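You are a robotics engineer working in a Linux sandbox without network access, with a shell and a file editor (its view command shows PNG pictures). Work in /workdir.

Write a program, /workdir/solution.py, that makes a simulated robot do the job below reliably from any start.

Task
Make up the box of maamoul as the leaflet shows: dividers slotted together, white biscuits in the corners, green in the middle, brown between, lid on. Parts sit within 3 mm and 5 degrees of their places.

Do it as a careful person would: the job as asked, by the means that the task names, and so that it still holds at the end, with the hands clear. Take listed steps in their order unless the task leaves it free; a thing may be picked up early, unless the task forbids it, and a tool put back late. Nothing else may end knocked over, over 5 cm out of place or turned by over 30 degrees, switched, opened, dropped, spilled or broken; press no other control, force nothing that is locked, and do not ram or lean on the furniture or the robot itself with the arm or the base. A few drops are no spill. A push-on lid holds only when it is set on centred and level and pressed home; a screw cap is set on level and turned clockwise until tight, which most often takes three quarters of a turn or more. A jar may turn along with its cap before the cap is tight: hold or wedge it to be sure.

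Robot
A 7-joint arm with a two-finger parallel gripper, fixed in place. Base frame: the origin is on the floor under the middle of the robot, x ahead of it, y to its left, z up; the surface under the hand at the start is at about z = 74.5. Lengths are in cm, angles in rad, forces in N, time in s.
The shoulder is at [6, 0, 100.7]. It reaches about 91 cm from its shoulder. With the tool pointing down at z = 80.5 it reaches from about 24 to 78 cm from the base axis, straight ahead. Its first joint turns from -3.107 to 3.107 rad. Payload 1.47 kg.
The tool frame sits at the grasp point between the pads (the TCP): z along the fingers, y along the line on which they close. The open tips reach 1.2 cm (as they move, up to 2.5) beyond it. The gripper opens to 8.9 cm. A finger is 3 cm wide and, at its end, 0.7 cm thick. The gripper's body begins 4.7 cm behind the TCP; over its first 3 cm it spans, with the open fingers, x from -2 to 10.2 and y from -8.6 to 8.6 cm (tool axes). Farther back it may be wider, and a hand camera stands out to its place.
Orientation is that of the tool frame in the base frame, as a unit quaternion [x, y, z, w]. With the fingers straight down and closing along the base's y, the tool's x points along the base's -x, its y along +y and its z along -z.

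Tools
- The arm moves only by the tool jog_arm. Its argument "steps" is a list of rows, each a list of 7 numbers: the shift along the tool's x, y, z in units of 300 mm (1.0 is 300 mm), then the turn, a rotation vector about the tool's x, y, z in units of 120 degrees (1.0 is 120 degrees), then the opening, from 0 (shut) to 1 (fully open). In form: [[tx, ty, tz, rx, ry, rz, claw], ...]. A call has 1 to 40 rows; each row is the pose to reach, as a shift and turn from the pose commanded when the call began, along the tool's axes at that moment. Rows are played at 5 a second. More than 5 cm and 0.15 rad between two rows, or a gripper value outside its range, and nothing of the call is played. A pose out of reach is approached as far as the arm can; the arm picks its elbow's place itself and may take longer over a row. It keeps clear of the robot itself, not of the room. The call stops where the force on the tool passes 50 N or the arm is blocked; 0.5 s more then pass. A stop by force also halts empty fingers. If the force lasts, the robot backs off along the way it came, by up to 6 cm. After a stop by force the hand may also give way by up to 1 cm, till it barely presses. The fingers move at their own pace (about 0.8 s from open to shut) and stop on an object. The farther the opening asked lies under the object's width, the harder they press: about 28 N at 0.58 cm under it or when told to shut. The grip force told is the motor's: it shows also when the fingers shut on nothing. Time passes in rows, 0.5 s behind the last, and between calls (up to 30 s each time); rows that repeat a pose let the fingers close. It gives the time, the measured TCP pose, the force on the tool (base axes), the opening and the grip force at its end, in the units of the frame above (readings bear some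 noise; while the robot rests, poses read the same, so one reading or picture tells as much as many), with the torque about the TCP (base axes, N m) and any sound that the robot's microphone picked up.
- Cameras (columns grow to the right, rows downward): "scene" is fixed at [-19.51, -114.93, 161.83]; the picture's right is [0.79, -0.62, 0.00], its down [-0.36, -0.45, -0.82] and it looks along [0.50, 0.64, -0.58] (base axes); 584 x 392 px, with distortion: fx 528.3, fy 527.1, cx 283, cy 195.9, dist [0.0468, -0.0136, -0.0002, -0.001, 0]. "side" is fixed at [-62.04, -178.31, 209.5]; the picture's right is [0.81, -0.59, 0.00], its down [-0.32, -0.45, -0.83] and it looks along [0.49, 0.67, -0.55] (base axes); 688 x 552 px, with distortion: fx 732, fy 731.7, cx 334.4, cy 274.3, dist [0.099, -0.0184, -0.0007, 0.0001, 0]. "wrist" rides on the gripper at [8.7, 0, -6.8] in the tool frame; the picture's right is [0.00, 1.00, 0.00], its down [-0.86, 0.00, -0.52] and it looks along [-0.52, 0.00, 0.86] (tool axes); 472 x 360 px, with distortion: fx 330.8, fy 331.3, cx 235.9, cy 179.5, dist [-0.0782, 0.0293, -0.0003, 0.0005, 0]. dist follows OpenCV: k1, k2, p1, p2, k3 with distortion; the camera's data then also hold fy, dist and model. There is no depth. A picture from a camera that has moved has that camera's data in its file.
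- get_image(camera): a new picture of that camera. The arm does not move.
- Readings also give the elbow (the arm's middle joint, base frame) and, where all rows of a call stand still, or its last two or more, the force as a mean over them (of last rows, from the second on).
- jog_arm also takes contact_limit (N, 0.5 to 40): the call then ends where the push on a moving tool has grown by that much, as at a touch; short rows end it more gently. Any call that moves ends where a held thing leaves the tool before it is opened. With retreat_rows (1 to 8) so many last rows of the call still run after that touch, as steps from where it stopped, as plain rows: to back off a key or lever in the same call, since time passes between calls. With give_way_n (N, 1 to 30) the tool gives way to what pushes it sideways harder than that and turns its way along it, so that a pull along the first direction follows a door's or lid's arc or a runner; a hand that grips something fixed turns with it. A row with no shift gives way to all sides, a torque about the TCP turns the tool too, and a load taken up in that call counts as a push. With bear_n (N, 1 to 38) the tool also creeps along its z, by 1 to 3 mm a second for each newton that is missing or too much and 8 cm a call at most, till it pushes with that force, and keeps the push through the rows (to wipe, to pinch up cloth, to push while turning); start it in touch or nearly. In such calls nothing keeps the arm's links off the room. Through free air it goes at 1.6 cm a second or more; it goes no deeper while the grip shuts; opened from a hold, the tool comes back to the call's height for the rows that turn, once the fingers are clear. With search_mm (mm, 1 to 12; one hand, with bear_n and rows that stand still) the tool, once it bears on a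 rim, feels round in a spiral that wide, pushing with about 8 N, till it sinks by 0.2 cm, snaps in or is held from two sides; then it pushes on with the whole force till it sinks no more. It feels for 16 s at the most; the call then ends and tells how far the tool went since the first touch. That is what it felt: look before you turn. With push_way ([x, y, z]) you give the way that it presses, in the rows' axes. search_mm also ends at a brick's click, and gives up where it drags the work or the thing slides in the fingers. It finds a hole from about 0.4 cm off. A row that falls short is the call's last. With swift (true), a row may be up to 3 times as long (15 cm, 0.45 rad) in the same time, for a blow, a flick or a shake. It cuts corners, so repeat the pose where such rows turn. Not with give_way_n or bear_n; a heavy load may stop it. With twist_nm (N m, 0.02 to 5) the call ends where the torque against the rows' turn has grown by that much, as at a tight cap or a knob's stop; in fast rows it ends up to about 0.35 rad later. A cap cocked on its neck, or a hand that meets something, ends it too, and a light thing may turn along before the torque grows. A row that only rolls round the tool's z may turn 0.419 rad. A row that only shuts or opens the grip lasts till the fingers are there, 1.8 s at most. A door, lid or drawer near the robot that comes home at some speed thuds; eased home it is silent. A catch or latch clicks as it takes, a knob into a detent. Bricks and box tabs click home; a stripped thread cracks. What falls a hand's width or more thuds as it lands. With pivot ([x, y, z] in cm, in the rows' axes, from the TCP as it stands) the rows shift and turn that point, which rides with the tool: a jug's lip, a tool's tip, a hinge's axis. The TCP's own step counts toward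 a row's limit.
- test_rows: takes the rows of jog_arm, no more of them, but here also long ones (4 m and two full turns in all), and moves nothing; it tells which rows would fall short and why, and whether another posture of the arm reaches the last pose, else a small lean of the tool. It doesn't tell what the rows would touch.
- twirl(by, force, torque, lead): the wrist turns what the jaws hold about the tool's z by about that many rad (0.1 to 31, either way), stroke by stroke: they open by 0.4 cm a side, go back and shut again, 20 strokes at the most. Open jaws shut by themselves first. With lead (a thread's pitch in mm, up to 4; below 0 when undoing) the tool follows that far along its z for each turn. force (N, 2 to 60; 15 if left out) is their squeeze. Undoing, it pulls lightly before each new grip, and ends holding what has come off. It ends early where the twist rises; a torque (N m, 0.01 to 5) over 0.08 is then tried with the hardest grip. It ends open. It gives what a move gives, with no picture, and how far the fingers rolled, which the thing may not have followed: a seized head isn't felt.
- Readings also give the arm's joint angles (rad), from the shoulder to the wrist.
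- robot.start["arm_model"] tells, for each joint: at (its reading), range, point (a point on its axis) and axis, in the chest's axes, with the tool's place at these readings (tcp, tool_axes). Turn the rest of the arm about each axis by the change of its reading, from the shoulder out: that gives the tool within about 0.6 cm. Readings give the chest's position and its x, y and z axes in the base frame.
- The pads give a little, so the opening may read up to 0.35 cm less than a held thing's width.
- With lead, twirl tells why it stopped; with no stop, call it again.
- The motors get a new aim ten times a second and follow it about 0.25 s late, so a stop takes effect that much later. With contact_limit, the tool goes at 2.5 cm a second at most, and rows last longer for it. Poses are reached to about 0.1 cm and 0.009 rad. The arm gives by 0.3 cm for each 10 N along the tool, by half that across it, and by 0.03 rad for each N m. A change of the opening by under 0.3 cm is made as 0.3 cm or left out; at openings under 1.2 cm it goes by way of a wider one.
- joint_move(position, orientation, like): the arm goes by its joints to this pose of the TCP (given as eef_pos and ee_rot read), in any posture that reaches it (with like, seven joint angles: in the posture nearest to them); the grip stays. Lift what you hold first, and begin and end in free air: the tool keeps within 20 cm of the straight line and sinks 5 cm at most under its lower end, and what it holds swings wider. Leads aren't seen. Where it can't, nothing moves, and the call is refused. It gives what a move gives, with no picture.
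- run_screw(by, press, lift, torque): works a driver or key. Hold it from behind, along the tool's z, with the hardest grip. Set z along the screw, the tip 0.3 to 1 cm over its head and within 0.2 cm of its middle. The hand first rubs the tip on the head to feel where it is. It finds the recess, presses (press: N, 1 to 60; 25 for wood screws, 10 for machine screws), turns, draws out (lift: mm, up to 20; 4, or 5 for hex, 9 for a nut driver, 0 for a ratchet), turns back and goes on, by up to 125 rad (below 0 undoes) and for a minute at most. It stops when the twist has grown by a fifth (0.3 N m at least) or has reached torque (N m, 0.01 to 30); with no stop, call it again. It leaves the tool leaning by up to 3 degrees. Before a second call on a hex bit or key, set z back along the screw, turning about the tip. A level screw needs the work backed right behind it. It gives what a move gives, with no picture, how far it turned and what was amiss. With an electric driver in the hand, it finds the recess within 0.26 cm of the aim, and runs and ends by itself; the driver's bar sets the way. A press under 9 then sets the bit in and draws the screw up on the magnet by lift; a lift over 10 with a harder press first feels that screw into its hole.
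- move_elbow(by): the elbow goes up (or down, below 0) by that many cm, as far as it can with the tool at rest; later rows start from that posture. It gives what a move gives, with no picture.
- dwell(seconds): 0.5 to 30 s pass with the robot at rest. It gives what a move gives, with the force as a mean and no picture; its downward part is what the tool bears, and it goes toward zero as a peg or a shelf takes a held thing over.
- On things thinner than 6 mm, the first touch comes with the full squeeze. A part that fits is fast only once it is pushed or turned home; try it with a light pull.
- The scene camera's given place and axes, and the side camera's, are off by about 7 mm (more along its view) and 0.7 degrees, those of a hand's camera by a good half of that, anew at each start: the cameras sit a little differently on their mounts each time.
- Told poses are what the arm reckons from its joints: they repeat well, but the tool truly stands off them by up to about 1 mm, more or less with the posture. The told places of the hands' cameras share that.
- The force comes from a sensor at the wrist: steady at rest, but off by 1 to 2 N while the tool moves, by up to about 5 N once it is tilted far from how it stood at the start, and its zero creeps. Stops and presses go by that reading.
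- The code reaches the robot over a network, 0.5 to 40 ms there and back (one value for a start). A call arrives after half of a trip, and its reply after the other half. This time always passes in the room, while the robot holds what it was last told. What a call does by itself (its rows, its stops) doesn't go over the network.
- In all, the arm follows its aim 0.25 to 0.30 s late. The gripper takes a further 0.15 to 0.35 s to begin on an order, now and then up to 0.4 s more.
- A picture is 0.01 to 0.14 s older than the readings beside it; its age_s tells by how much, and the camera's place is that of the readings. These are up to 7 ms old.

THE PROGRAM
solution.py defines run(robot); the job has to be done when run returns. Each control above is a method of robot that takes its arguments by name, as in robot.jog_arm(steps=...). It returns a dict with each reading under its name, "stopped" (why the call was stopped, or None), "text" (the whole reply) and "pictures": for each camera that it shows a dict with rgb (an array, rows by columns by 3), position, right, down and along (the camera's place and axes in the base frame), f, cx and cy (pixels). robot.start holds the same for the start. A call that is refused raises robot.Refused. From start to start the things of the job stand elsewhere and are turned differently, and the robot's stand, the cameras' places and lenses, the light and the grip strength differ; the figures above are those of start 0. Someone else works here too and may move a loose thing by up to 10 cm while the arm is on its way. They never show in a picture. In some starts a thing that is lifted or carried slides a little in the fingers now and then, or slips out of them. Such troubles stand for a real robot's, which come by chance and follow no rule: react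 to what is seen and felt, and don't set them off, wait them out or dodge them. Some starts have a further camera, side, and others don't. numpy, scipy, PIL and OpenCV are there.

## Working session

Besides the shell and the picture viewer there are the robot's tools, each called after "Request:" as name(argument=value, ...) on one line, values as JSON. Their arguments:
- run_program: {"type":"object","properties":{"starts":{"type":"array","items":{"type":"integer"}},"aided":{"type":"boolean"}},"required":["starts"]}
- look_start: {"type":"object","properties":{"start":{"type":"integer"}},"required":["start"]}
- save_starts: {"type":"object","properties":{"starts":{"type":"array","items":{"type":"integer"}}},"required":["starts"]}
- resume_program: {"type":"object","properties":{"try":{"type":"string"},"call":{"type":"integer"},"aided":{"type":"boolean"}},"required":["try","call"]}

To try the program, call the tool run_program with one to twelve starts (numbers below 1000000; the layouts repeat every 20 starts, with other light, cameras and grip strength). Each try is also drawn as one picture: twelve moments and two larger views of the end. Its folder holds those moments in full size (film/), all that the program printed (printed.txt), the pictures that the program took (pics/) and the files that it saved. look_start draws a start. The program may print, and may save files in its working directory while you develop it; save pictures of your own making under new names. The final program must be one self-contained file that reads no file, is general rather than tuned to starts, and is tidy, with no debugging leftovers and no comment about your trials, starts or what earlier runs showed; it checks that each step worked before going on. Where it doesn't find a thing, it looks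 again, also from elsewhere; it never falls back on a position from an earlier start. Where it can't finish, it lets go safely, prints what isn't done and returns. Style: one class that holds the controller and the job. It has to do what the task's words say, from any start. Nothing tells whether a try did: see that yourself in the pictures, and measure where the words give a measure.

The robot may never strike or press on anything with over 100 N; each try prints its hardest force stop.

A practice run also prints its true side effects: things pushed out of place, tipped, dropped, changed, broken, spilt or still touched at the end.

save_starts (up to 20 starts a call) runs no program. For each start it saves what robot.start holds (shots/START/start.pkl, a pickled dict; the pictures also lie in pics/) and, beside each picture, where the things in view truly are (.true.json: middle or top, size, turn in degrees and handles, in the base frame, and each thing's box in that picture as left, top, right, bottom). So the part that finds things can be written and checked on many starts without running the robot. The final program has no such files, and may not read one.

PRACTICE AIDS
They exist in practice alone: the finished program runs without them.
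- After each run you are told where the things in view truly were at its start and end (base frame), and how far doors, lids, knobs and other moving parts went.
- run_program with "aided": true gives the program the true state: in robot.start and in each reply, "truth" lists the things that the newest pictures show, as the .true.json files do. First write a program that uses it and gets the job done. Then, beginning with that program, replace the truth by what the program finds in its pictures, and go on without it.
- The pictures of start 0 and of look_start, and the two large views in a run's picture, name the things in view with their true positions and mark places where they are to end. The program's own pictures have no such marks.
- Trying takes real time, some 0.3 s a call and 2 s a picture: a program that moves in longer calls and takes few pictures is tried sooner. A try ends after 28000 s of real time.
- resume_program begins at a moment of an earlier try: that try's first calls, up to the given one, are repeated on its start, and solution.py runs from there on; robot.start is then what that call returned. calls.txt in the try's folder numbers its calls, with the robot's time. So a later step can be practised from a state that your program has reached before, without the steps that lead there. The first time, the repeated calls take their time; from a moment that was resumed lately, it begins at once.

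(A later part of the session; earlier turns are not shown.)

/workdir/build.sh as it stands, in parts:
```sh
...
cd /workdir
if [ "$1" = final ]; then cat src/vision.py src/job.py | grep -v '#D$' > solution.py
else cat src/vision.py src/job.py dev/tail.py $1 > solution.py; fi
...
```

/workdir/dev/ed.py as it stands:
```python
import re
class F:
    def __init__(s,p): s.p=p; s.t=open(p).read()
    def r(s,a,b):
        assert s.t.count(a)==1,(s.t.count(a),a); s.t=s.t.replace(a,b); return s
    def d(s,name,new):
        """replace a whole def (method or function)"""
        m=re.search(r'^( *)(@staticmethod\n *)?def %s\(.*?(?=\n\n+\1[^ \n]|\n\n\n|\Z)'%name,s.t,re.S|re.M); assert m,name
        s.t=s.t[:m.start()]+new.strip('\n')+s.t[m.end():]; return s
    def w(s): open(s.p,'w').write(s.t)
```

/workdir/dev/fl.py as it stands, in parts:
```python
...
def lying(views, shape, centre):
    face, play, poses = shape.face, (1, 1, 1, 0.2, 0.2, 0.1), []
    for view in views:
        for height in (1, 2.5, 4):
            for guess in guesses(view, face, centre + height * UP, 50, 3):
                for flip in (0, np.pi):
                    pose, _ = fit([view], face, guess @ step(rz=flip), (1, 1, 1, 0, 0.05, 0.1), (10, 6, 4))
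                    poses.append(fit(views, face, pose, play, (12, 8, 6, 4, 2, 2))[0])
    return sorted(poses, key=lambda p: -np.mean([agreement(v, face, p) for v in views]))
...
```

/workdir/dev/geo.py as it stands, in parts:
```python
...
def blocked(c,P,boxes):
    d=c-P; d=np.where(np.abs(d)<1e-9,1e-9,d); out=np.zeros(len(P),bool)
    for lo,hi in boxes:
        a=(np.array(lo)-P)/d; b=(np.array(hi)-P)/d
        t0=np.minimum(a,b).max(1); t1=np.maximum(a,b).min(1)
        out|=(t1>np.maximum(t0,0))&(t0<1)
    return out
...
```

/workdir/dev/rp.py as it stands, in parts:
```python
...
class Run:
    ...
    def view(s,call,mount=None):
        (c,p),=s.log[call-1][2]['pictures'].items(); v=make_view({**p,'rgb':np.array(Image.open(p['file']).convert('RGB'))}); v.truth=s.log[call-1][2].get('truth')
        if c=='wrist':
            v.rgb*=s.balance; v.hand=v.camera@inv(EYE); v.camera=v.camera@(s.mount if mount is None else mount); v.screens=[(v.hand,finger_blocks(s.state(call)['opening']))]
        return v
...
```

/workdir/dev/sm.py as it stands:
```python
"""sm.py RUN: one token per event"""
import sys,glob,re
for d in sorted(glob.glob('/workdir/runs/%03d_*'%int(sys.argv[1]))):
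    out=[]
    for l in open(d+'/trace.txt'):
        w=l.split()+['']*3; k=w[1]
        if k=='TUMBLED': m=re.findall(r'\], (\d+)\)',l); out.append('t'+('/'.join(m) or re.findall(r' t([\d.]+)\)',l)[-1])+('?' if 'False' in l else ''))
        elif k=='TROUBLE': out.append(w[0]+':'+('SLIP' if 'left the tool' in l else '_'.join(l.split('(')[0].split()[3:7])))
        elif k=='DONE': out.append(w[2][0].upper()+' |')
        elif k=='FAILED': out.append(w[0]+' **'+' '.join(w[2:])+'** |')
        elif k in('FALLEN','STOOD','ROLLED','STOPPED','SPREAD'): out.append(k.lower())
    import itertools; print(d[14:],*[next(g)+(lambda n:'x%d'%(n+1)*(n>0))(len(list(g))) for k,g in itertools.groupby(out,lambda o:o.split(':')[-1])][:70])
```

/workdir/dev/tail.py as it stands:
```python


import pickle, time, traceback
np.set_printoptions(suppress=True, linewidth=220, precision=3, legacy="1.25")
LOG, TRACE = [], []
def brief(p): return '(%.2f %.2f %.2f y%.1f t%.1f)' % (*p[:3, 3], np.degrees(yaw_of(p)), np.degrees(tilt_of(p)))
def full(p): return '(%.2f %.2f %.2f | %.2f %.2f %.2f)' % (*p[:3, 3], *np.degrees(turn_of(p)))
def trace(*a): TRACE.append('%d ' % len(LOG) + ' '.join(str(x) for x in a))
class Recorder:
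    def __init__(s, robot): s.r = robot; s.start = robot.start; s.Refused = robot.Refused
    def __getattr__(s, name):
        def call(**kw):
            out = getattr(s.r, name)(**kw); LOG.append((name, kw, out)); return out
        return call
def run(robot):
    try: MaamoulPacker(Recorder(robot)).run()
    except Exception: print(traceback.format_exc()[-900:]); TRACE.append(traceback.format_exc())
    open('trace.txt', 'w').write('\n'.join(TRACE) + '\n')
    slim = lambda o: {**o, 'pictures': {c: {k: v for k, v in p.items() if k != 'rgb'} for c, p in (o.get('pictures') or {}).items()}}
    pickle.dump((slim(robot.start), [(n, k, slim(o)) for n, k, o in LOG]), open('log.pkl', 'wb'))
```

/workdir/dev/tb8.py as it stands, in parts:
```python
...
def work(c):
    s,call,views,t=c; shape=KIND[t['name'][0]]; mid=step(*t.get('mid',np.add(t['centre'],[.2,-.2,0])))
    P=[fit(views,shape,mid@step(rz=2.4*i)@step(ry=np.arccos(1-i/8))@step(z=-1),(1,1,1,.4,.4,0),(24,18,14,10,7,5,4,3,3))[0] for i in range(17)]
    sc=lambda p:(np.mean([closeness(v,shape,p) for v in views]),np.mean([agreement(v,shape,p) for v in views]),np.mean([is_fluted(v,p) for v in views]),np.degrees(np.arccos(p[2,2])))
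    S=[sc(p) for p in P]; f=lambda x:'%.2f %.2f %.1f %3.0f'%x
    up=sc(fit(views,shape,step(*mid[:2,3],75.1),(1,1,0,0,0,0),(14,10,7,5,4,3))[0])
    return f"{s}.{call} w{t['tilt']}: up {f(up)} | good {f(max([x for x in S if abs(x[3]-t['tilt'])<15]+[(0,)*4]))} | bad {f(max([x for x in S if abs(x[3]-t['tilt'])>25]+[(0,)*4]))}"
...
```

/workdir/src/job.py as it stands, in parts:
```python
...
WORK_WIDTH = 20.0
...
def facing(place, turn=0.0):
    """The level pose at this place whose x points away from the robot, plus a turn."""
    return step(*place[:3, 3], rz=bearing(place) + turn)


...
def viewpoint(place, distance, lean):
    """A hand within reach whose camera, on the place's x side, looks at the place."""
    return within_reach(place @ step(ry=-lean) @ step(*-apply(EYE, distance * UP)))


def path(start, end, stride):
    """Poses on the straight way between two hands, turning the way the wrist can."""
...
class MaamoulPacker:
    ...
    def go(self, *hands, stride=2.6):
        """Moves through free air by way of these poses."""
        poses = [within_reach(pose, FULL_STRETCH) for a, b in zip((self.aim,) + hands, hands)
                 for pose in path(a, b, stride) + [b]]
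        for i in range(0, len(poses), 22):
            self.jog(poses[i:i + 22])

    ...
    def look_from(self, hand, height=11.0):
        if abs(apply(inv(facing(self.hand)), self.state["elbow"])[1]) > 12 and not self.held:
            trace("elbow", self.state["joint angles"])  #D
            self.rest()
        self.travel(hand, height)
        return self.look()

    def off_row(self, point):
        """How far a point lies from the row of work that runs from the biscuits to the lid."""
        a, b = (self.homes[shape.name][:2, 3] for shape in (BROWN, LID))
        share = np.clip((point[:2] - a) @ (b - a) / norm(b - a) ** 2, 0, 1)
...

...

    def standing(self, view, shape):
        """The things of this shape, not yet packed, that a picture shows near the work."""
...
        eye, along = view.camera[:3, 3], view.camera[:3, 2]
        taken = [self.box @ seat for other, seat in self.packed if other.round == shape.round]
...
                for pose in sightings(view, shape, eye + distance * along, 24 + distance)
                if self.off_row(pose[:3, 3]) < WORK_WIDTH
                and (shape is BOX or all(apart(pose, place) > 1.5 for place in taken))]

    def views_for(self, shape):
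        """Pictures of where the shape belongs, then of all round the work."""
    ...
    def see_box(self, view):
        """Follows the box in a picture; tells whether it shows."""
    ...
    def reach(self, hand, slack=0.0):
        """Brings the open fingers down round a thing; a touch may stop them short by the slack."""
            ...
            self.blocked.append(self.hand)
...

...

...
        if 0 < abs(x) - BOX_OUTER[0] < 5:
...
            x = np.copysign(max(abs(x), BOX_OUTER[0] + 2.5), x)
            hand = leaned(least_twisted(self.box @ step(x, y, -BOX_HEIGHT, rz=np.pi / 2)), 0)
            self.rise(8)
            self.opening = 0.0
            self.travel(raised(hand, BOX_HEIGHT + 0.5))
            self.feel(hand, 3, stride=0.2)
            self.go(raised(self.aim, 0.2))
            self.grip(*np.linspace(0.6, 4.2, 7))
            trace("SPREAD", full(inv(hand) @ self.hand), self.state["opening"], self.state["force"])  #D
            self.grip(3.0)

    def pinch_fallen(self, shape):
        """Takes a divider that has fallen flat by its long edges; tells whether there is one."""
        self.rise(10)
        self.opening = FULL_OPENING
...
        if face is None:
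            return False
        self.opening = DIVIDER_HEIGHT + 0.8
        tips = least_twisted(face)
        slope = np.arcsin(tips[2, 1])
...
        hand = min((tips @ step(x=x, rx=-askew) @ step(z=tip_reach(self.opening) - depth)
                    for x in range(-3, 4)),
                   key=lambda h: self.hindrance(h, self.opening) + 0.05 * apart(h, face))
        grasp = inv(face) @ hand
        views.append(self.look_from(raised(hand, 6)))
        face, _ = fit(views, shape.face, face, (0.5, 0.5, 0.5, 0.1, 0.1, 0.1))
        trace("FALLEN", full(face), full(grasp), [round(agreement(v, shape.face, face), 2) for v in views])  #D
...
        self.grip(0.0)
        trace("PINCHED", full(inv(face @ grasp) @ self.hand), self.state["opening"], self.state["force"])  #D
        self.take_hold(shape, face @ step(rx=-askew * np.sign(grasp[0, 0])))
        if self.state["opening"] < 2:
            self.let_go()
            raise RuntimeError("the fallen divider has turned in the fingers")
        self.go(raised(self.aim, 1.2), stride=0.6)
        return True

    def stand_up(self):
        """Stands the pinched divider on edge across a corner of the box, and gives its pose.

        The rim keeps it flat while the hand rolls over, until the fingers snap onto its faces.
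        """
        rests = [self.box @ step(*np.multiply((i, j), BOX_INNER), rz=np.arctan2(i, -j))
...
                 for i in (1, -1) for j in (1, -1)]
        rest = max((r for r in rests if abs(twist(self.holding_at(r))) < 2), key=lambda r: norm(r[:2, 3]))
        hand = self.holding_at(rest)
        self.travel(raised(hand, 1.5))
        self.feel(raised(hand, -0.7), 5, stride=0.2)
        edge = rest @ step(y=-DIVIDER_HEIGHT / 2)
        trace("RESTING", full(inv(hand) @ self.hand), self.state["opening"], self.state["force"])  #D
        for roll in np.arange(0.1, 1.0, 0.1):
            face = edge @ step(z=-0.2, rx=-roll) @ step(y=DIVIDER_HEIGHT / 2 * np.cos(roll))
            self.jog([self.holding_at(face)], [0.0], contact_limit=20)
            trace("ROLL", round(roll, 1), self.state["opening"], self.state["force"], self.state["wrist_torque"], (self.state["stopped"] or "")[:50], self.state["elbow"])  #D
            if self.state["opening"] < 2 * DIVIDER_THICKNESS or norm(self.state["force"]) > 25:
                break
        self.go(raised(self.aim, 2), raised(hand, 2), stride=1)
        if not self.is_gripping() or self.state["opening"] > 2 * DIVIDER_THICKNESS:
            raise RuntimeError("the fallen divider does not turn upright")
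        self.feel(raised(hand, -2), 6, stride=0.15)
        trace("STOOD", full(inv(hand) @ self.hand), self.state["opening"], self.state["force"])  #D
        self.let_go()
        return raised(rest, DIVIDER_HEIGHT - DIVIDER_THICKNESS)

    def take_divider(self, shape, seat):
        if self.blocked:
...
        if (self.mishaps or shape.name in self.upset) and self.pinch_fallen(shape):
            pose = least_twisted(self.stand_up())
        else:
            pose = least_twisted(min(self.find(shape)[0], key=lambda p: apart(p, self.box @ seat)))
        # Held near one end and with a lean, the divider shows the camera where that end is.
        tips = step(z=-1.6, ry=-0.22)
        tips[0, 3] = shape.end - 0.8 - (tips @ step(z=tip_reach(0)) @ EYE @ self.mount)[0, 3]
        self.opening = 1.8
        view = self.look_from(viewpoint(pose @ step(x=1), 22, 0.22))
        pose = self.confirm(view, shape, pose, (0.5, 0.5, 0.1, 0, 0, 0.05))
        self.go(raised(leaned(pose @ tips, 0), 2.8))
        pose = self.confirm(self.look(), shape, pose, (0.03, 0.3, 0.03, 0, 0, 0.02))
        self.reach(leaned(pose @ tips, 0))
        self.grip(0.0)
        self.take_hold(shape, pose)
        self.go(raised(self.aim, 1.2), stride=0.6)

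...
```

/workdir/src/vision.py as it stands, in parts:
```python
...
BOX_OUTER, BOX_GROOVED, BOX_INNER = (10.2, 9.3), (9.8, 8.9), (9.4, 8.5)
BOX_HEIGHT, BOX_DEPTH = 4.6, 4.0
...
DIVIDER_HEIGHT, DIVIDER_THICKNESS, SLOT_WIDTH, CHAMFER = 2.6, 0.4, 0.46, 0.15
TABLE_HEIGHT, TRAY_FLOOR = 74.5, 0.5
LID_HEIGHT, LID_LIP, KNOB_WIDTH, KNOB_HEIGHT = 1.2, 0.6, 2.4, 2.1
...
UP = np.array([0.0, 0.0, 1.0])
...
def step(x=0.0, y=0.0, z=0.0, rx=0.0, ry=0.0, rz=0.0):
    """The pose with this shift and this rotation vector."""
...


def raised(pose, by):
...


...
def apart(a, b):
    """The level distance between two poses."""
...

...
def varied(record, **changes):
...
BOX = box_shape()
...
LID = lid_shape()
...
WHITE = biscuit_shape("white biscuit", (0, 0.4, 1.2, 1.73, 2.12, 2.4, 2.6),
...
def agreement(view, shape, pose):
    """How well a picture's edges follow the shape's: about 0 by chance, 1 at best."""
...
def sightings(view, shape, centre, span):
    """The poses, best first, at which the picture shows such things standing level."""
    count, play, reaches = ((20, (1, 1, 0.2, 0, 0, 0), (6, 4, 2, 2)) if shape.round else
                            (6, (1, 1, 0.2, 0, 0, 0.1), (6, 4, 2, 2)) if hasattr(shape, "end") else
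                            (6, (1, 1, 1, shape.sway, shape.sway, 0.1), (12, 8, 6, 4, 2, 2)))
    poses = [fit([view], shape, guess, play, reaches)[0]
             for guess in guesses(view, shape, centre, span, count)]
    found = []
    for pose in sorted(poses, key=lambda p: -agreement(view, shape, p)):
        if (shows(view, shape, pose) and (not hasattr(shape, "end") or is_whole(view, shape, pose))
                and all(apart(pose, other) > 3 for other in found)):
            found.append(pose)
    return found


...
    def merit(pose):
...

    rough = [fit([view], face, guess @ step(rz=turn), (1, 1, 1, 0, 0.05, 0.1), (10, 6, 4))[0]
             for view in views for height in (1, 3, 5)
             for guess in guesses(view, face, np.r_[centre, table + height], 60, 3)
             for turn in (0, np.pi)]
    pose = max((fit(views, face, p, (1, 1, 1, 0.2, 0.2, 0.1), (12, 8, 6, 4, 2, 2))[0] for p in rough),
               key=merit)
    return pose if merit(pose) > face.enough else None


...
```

```bash
cd /workdir && python3 - <<'E'
import sys,re; sys.path.insert(0,'dev')
from ed import F
v=F('src/vision.py')
v.r('TILTED_LID = varied(LID, sway=0.1)','FALLEN_LID = varied(LID, sway=0.1, stands=(LID_HEIGHT, LID_HEIGHT + BOX_DEPTH))')
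v.r('''        return np.mean([agreement(view, face, pose) for view in views])
''','''        return np.mean(sorted(agreement(view, face, pose) for view in views)[-2:])
''')
v.r('''    """The pose of the face of a divider that the pictures show lying about flat, or None."""''','''    """The pose of the face of a divider that two of the pictures show lying about flat, or None."""''')
v.r('centre + height * UP, 50, 3)','centre + height * UP, 60, 3)')
v.w()
j=F('src/job.py')
j.t=j.t.replace('TILTED_LID','FALLEN_LID')
j.d('standing','''
    def standing(self, view, shape):
        """The things of this shape, not yet packed, that a picture shows near the work."""
        heights = self.table + np.atleast_1d(shape.stands) + (0 if shape is BOX else TRAY_FLOOR)
        eye, along = view.camera[:3, 3], view.camera[:3, 2]
        taken = [self.box @ seat for other, seat in self.packed if other.round == shape.round]
        return [pose for distance in (heights - eye[2]) / along[2]
                for pose in sightings(view, shape, eye + distance * along, 24 + distance)
                if self.off_row(pose[:3, 3]) < WORK_WIDTH
                and (shape is BOX or all(apart(pose, place) > 1.5 for place in taken))]
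''')
j.r('''    def make_room(self, hand):
        """Eases the box and a tray apart with the fingers, if this hand was stopped between them."""
        x, y, _ = (inv(self.box) @ hand)[:3, 3]
        if 0 < abs(x) - BOX_OUTER[0] < 5:
''','''    def make_room(self):
        """Eases the box and a tray apart, if it was between them that the fingers were last stopped."""
        x, y, _ = (inv(self.box) @ self.blocked[-1])[:3, 3]
        if 0 < abs(x) - BOX_OUTER[0] < 5:
            self.blocked.pop()
''')
j.r('self.make_room(self.blocked[-1])','self.make_room()')
j.r('''        place = (self.homes[shape.name] + raised(self.box, -BOX_HEIGHT)) / 2
        views = [self.look_from(viewpoint(facing(place, turn), 34, 0.3)) for turn in (-0.7, 0.7)]
        self.see_box(views[1])
        face = lying(views, shape.face, place[:3, 3])
''','''        gap = 0.65 * self.homes[shape.name] + 0.35 * self.box
        views = [self.look_from(viewpoint(facing(place, turn), 33, 0.3)) for place, turn in (
            (gap, -0.8), (gap, 0), (gap, 0.8), (self.box, 0.5), (self.box, -0.5))]
        self.see_box(views[-1])
        face = lying(views, shape.face, (gap + self.box)[:2, 3] / 2, self.table)
''')
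j.r('''        askew = slope - np.clip(slope, -0.25, 0.25)
        depth = 0.7 + abs(askew)
''','''        askew = slope - np.clip(slope, -0.3, 0.3)
        depth = 0.5 + abs(askew)
''')
j.r('for x in range(-4, 5)','for x in range(-3, 4)')
j.r('''        self.reach(face @ grasp, 0.7)
''','''        self.reach(face @ grasp, 0.5)
        self.go(face @ grasp)
''')
j.r('@ step(y=4.3, z=DIVIDER_THICKNESS) for i in (1, -1) for j in (1, -1)]','@ step(-inv(self.held.pose)[0, 3], 4.3, DIVIDER_THICKNESS)\n                 for i in (1, -1) for j in (1, -1)]')
j.w()
v=F('src/vision.py')
v.r('def lying(views, face, centre):','def lying(views, face, centre, table):').r('centre + height * UP, 60, 3) for turn in (0, np.pi)]','np.r_[centre, table + height], 60, 3)\n             for turn in (0, np.pi)]').r('for height in (1, 2.5, 4)','for height in (1, 3, 5)').w()
E
sed -i 's/TILTED_LID/FALLEN_LID/; s/for self.skipped in range(3)/for self.skipped in range(1)/; s/else (4, 7) if self.held.shape.thin else (4, 10))/else (4, 6) if self.held.shape.thin else (7, 12))/' dev/x10.py
./build.sh dev/x10.py
```

```text
1366 solution.py
```

Request:
run_program(starts=[3,7,12,15], aided=true)

```text
start 3: the program ran to its end; ended at 302 s after 139 calls; force stops 1, the hardest at 50 N; side effects: none; picture: runs/029_start3/film.png
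truly, at the start (base frame, cm): inlaid box middle [47.4, 6.6, 76.8], turned -109.0 degrees; long divider middle [49.5, 30.2, 76.3], turned 0.0 degrees; short divider middle [45.9, -12.9, 76.3], turned 5.0 degrees; long divider middle [49.5, 25.4, 76.3], turned 0.0 degrees; short divider middle [46.3, -17.5, 76.3], turned 5.0 degrees; walnut maamoul middle [42.0, 48.4, 76.3], turned -90.0 degrees; walnut maamoul middle [42.0, 42.4, 76.3], turned -53.0 degrees; walnut maamoul middle [49.5, 48.4, 76.3], turned -16.0 degrees; walnut maamoul middle [57.0, 48.4, 76.3], turned 21.0 degrees; date maamoul middle [42.0, 36.4, 76.0], turned -90.0 degrees; date maamoul middle [49.5, 42.4, 76.0], turned -53.0 degrees; date maamoul middle [49.5, 36.4, 76.0], turned -16.0 degrees; date maamoul middle [57.0, 42.4, 76.0], turned 21.0 degrees; pistachio maamoul middle [57.0, 36.4, 76.1], turned -90.0 degrees; inlaid box lid middle [47.4, -30.0, 76.6], turned 5.0 degrees; divider tray middle [47.0, -25.0, 75.1], turned -85.0 degrees
truly, at the end (base frame, cm): inlaid box middle [47.5, 6.5, 76.8], turned -109.0 degrees; long divider middle [50.2, 33.2, 76.3], turned 2.0 degrees; short divider middle [45.9, -12.9, 76.3], turned 5.0 degrees; long divider middle [56.1, 11.4, 79.3], turned -63.0 degrees; short divider middle [46.3, -17.5, 76.3], turned 5.0 degrees; walnut maamoul middle [42.0, 51.1, 76.3], turned -88.0 degrees; walnut maamoul middle [42.2, 45.1, 76.3], turned -51.0 degrees; walnut maamoul middle [49.5, 51.4, 76.3], turned -14.0 degrees; walnut maamoul middle [57.0, 51.7, 76.3], turned 23.0 degrees; date maamoul middle [42.5, 39.1, 76.0], turned -88.0 degrees; date maamoul middle [49.7, 45.4, 76.0], turned -51.0 degrees; date maamoul middle [50.0, 39.4, 76.0], turned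 -14.0 degrees; date maamoul middle [57.2, 45.7, 76.0], turned 23.0 degrees; pistachio maamoul middle [57.4, 39.7, 76.1], turned -88.0 degrees; inlaid box lid middle [47.4, -30.0, 76.6], turned 5.0 degrees

start 7: the program ran to its end; ended at 256 s after 122 calls; force stops 1, the hardest at 50 N; side effects: none; picture: runs/029_start7/film.png
truly, at the start (base frame, cm): inlaid box middle [52.3, -0.9, 76.8], turned -94.0 degrees; long divider middle [49.5, 20.2, 76.3], turned 0.0 degrees; short divider middle [47.6, -19.3, 76.3], turned -6.0 degrees; long divider middle [49.5, 15.4, 76.3], turned 0.0 degrees; short divider middle [47.2, -23.9, 76.3], turned -6.0 degrees; walnut maamoul middle [42.0, 38.4, 76.3], turned -90.0 degrees; walnut maamoul middle [42.0, 32.4, 76.3], turned -53.0 degrees; walnut maamoul middle [49.5, 38.4, 76.3], turned -16.0 degrees; walnut maamoul middle [57.0, 38.4, 76.3], turned 21.0 degrees; date maamoul middle [42.0, 26.4, 76.0], turned -90.0 degrees; date maamoul middle [48.1, 32.6, 76.0], turned 1.0 degrees; date maamoul middle [49.5, 26.4, 76.0], turned -16.0 degrees; date maamoul middle [57.0, 32.4, 76.0], turned 21.0 degrees; pistachio maamoul middle [57.0, 26.4, 76.1], turned -90.0 degrees; inlaid box lid middle [45.9, -36.4, 76.6], turned -6.0 degrees; maamoul tray middle [49.5, 27.2, 75.1], turned -90.0 degrees
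truly, at the end (base frame, cm): inlaid box middle [52.3, -0.9, 76.8], turned -94.0 degrees; long divider middle [49.9, 22.2, 76.3], turned 1.0 degrees; short divider middle [47.6, -19.3, 76.3], turned -6.0 degrees; long divider middle [61.5, 7.1, 79.3], turned -54.0 degrees; short divider middle [47.2, -23.9, 76.3], turned -6.0 degrees; walnut maamoul middle [42.1, 39.9, 76.3], turned -89.0 degrees; walnut maamoul middle [42.2, 33.9, 76.3], turned -52.0 degrees; walnut maamoul middle [49.6, 40.1, 76.3], turned -15.0 degrees; walnut maamoul middle [57.1, 40.2, 76.3], turned 23.0 degrees; date maamoul middle [42.3, 27.9, 76.0], turned -89.0 degrees; date maamoul middle [48.3, 34.3, 76.0], turned 2.0 degrees; date maamoul middle [49.8, 28.1, 76.0], turned -15.0 degrees; date maamoul middle [57.2, 34.2, 76.0], turned 22.0 degrees; pistachio maamoul middle [57.3, 28.2, 76.1], turned -88.0 degrees; inlaid box lid middle [45.9, -36.4, 76.6], turned -6.0 degrees; maamoul box leaflet middle [76.7, 6.3, 87.8], turned -90.0 degrees

start 12: the program ran to its end; ended at 679 s after 328 calls; force stops 0; side effects: none; picture: runs/029_start12/film.png
truly, at the start (base frame, cm): inlaid box middle [51.1, 27.4, 76.8], turned -47.0 degrees; long divider middle [33.4, 41.1, 76.3], turned 46.0 degrees; short divider middle [64.8, 13.2, 76.3], turned 31.0 degrees; long divider middle [36.9, 37.8, 76.3], turned 46.0 degrees; short divider middle [67.1, 9.3, 76.3], turned 31.0 degrees; walnut maamoul middle [15.2, 48.5, 76.3], turned -44.0 degrees; walnut maamoul middle [19.5, 44.3, 76.3], turned -7.0 degrees; walnut maamoul middle [20.4, 53.9, 76.3], turned 30.0 degrees; walnut maamoul middle [25.6, 59.2, 76.3], turned 67.0 degrees; date maamoul middle [23.7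, 40.1, 76.0], turned -44.0 degrees; date maamoul middle [24.7, 49.7, 76.0], turned -7.0 degrees; date maamoul middle [29.0, 45.5, 76.0], turned 30.0 degrees; date maamoul middle [29.9, 55.0, 76.0], turned 67.0 degrees; pistachio maamoul middle [34.2, 50.8, 76.1], turned -44.0 degrees; inlaid box lid middle [73.6, -1.5, 76.6], turned 31.0 degrees; maamoul tray middle [28.4, 46.0, 75.1], turned -44.0 degrees
truly, at the end (base frame, cm): inlaid box middle [50.4, 28.1, 76.8], turned -46.0 degrees; long divider middle [48.4, 26.0, 76.4], turned -46.0 degrees; short divider middle [52.7, 25.8, 76.4], turned 44.0 degrees; long divider middle [52.5, 30.1, 76.4], turned -46.0 degrees; short divider middle [62.3, 16.5, 74.7], turned 31.0 degrees; walnut maamoul middle [15.2, 48.5, 76.3], turned -44.0 degrees; walnut maamoul middle [19.5, 44.3, 76.3], turned -7.0 degrees; walnut maamoul middle [20.4, 53.9, 76.3], turned 30.0 degrees; walnut maamoul middle [25.6, 59.2, 76.3], turned 67.0 degrees; date maamoul middle [23.7, 40.1, 76.0], turned -44.0 degrees; date maamoul middle [24.7, 49.7, 76.0], turned -7.0 degrees; date maamoul middle [29.0, 45.5, 76.0], turned 30.0 degrees; date maamoul middle [29.9, 55.0, 76.0], turned 67.0 degrees; pistachio maamoul middle [34.2, 50.8, 76.1], turned -44.0 degrees; inlaid box lid middle [74.4, -2.4, 76.6], turned 31.0 degrees

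start 15: the program ran to its end; ended at 347 s after 153 calls; force stops 0; side effects: none; picture: runs/029_start15/film.png
truly, at the start (base frame, cm): inlaid box middle [54.1, 29.1, 76.8], turned -38.0 degrees; long divider middle [34.5, 41.1, 76.3], turned 46.0 degrees; short divider middle [63.1, 13.3, 76.3], turned 44.0 degrees; long divider middle [38.0, 37.8, 76.3], turned 46.0 degrees; short divider middle [66.4, 10.0, 76.3], turned 44.0 degrees; walnut maamoul middle [16.2, 48.4, 76.3], turned -44.0 degrees; walnut maamoul middle [20.5, 44.2, 76.3], turned -7.0 degrees; walnut maamoul middle [21.4, 53.8, 76.3], turned 30.0 degrees; walnut maamoul middle [26.6, 59.2, 76.3], turned 67.0 degrees; date maamoul middle [24.9, 40.0, 76.0], turned -44.0 degrees; date maamoul middle [25.7, 49.6, 76.0], turned -7.0 degrees; date maamoul middle [30.1, 45.4, 76.0], turned 30.0 degrees; date maamoul middle [30.9, 55.0, 76.0], turned 67.0 degrees; pistachio maamoul middle [35.3, 50.8, 76.1], turned -44.0 degrees; inlaid box lid middle [75.1, 1.0, 76.6], turned 44.0 degrees; maamoul tray middle [29.5, 46.0, 75.1], turned -44.0 degrees
truly, at the end (base frame, cm): inlaid box middle [54.6, 28.8, 76.8], turned -37.0 degrees; long divider middle [33.4, 42.0, 76.3], turned 45.0 degrees; short divider middle [63.1, 13.3, 76.3], turned 44.0 degrees; long divider middle [42.2, 34.5, 74.7], turned 45.0 degrees; short divider middle [66.4, 10.0, 76.3], turned 44.0 degrees; walnut maamoul middle [15.2, 49.5, 76.3], turned -45.0 degrees; walnut maamoul middle [19.5, 45.3, 76.3], turned -8.0 degrees; walnut maamoul middle [20.5, 54.8, 76.3], turned 29.0 degrees; walnut maamoul middle [25.8, 60.2, 76.3], turned 66.0 degrees; date maamoul middle [23.7, 41.1, 76.0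], turned -45.0 degrees; date maamoul middle [24.7, 50.6, 76.0], turned -8.0 degrees; date maamoul middle [29.0, 46.4, 76.0], turned 29.0 degrees; date maamoul middle [30.0, 55.9, 76.0], turned 66.0 degrees; pistachio maamoul middle [34.3, 51.7, 76.1], turned -45.0 degrees; inlaid box lid middle [75.1, 1.0, 76.6], turned 44.0 degrees; maamoul tray middle [28.4, 47.0, 75.1], turned -45.0 degrees
```

```bash
cd /workdir && cp keep/solution_019.py solution.py; python3 dev/sm.py 29
```

```text
029_start12 32:SLIP fallen stood L | 109:SLIP L | 152:SLIP fallen 167:fingers_met_something_on spread fallen stood S | 242:SLIP fallen 257:fingers_met_something_on fallen 272:fingers_met_something_on fallen 287:fingers_met_something_on spread fallen 310:fingers_missed_the_short 311:SLIP fallen 326:fingers_met_something_on stopped
029_start15 31:SLIP fallen 46:fingers_met_something_on spread fallen 67:fingers_met_something_on spread fallen 88:fingers_met_something_on spread fallen 109:fingers_met_something_on spread fallen 130:fingers_met_something_on spread fallen 151:fingers_met_something_on stopped
029_start3 31:SLIP fallen 48:fingers_met_something_on spread fallen 69:fingers_met_something_on spread fallen 92:fingers_missed_the_long 93:SLIP fallen 108:fingers_met_something_on spread fallen 137:SLIP stopped
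029_start7 31:SLIP fallen 49:fingers_missed_the_long fallen 66:fingers_missed_the_long 67:SLIP fallen 84:fingers_missed_the_long fallen 101:fingers_missed_the_long fallen 120:SLIP stopped
```

```bash
cd /workdir && ls && wc -l src/*.py solution.py && cat build.sh
```

```text
build.sh
dev
keep
pics
runs
shots
solution.py
src
start0
v
   793 src/job.py
   512 src/vision.py
  1064 solution.py
  2369 total
#!/bin/bash
# build.sh [final]
cd /workdir
if [ "$1" = final ]; then cat src/vision.py src/job.py | grep -v '#D$' > solution.py
else cat src/vision.py src/job.py dev/tail.py $1 > solution.py; fi
python3 -c "import solution" && wc -l solution.py; rm -rf __pycache__
```

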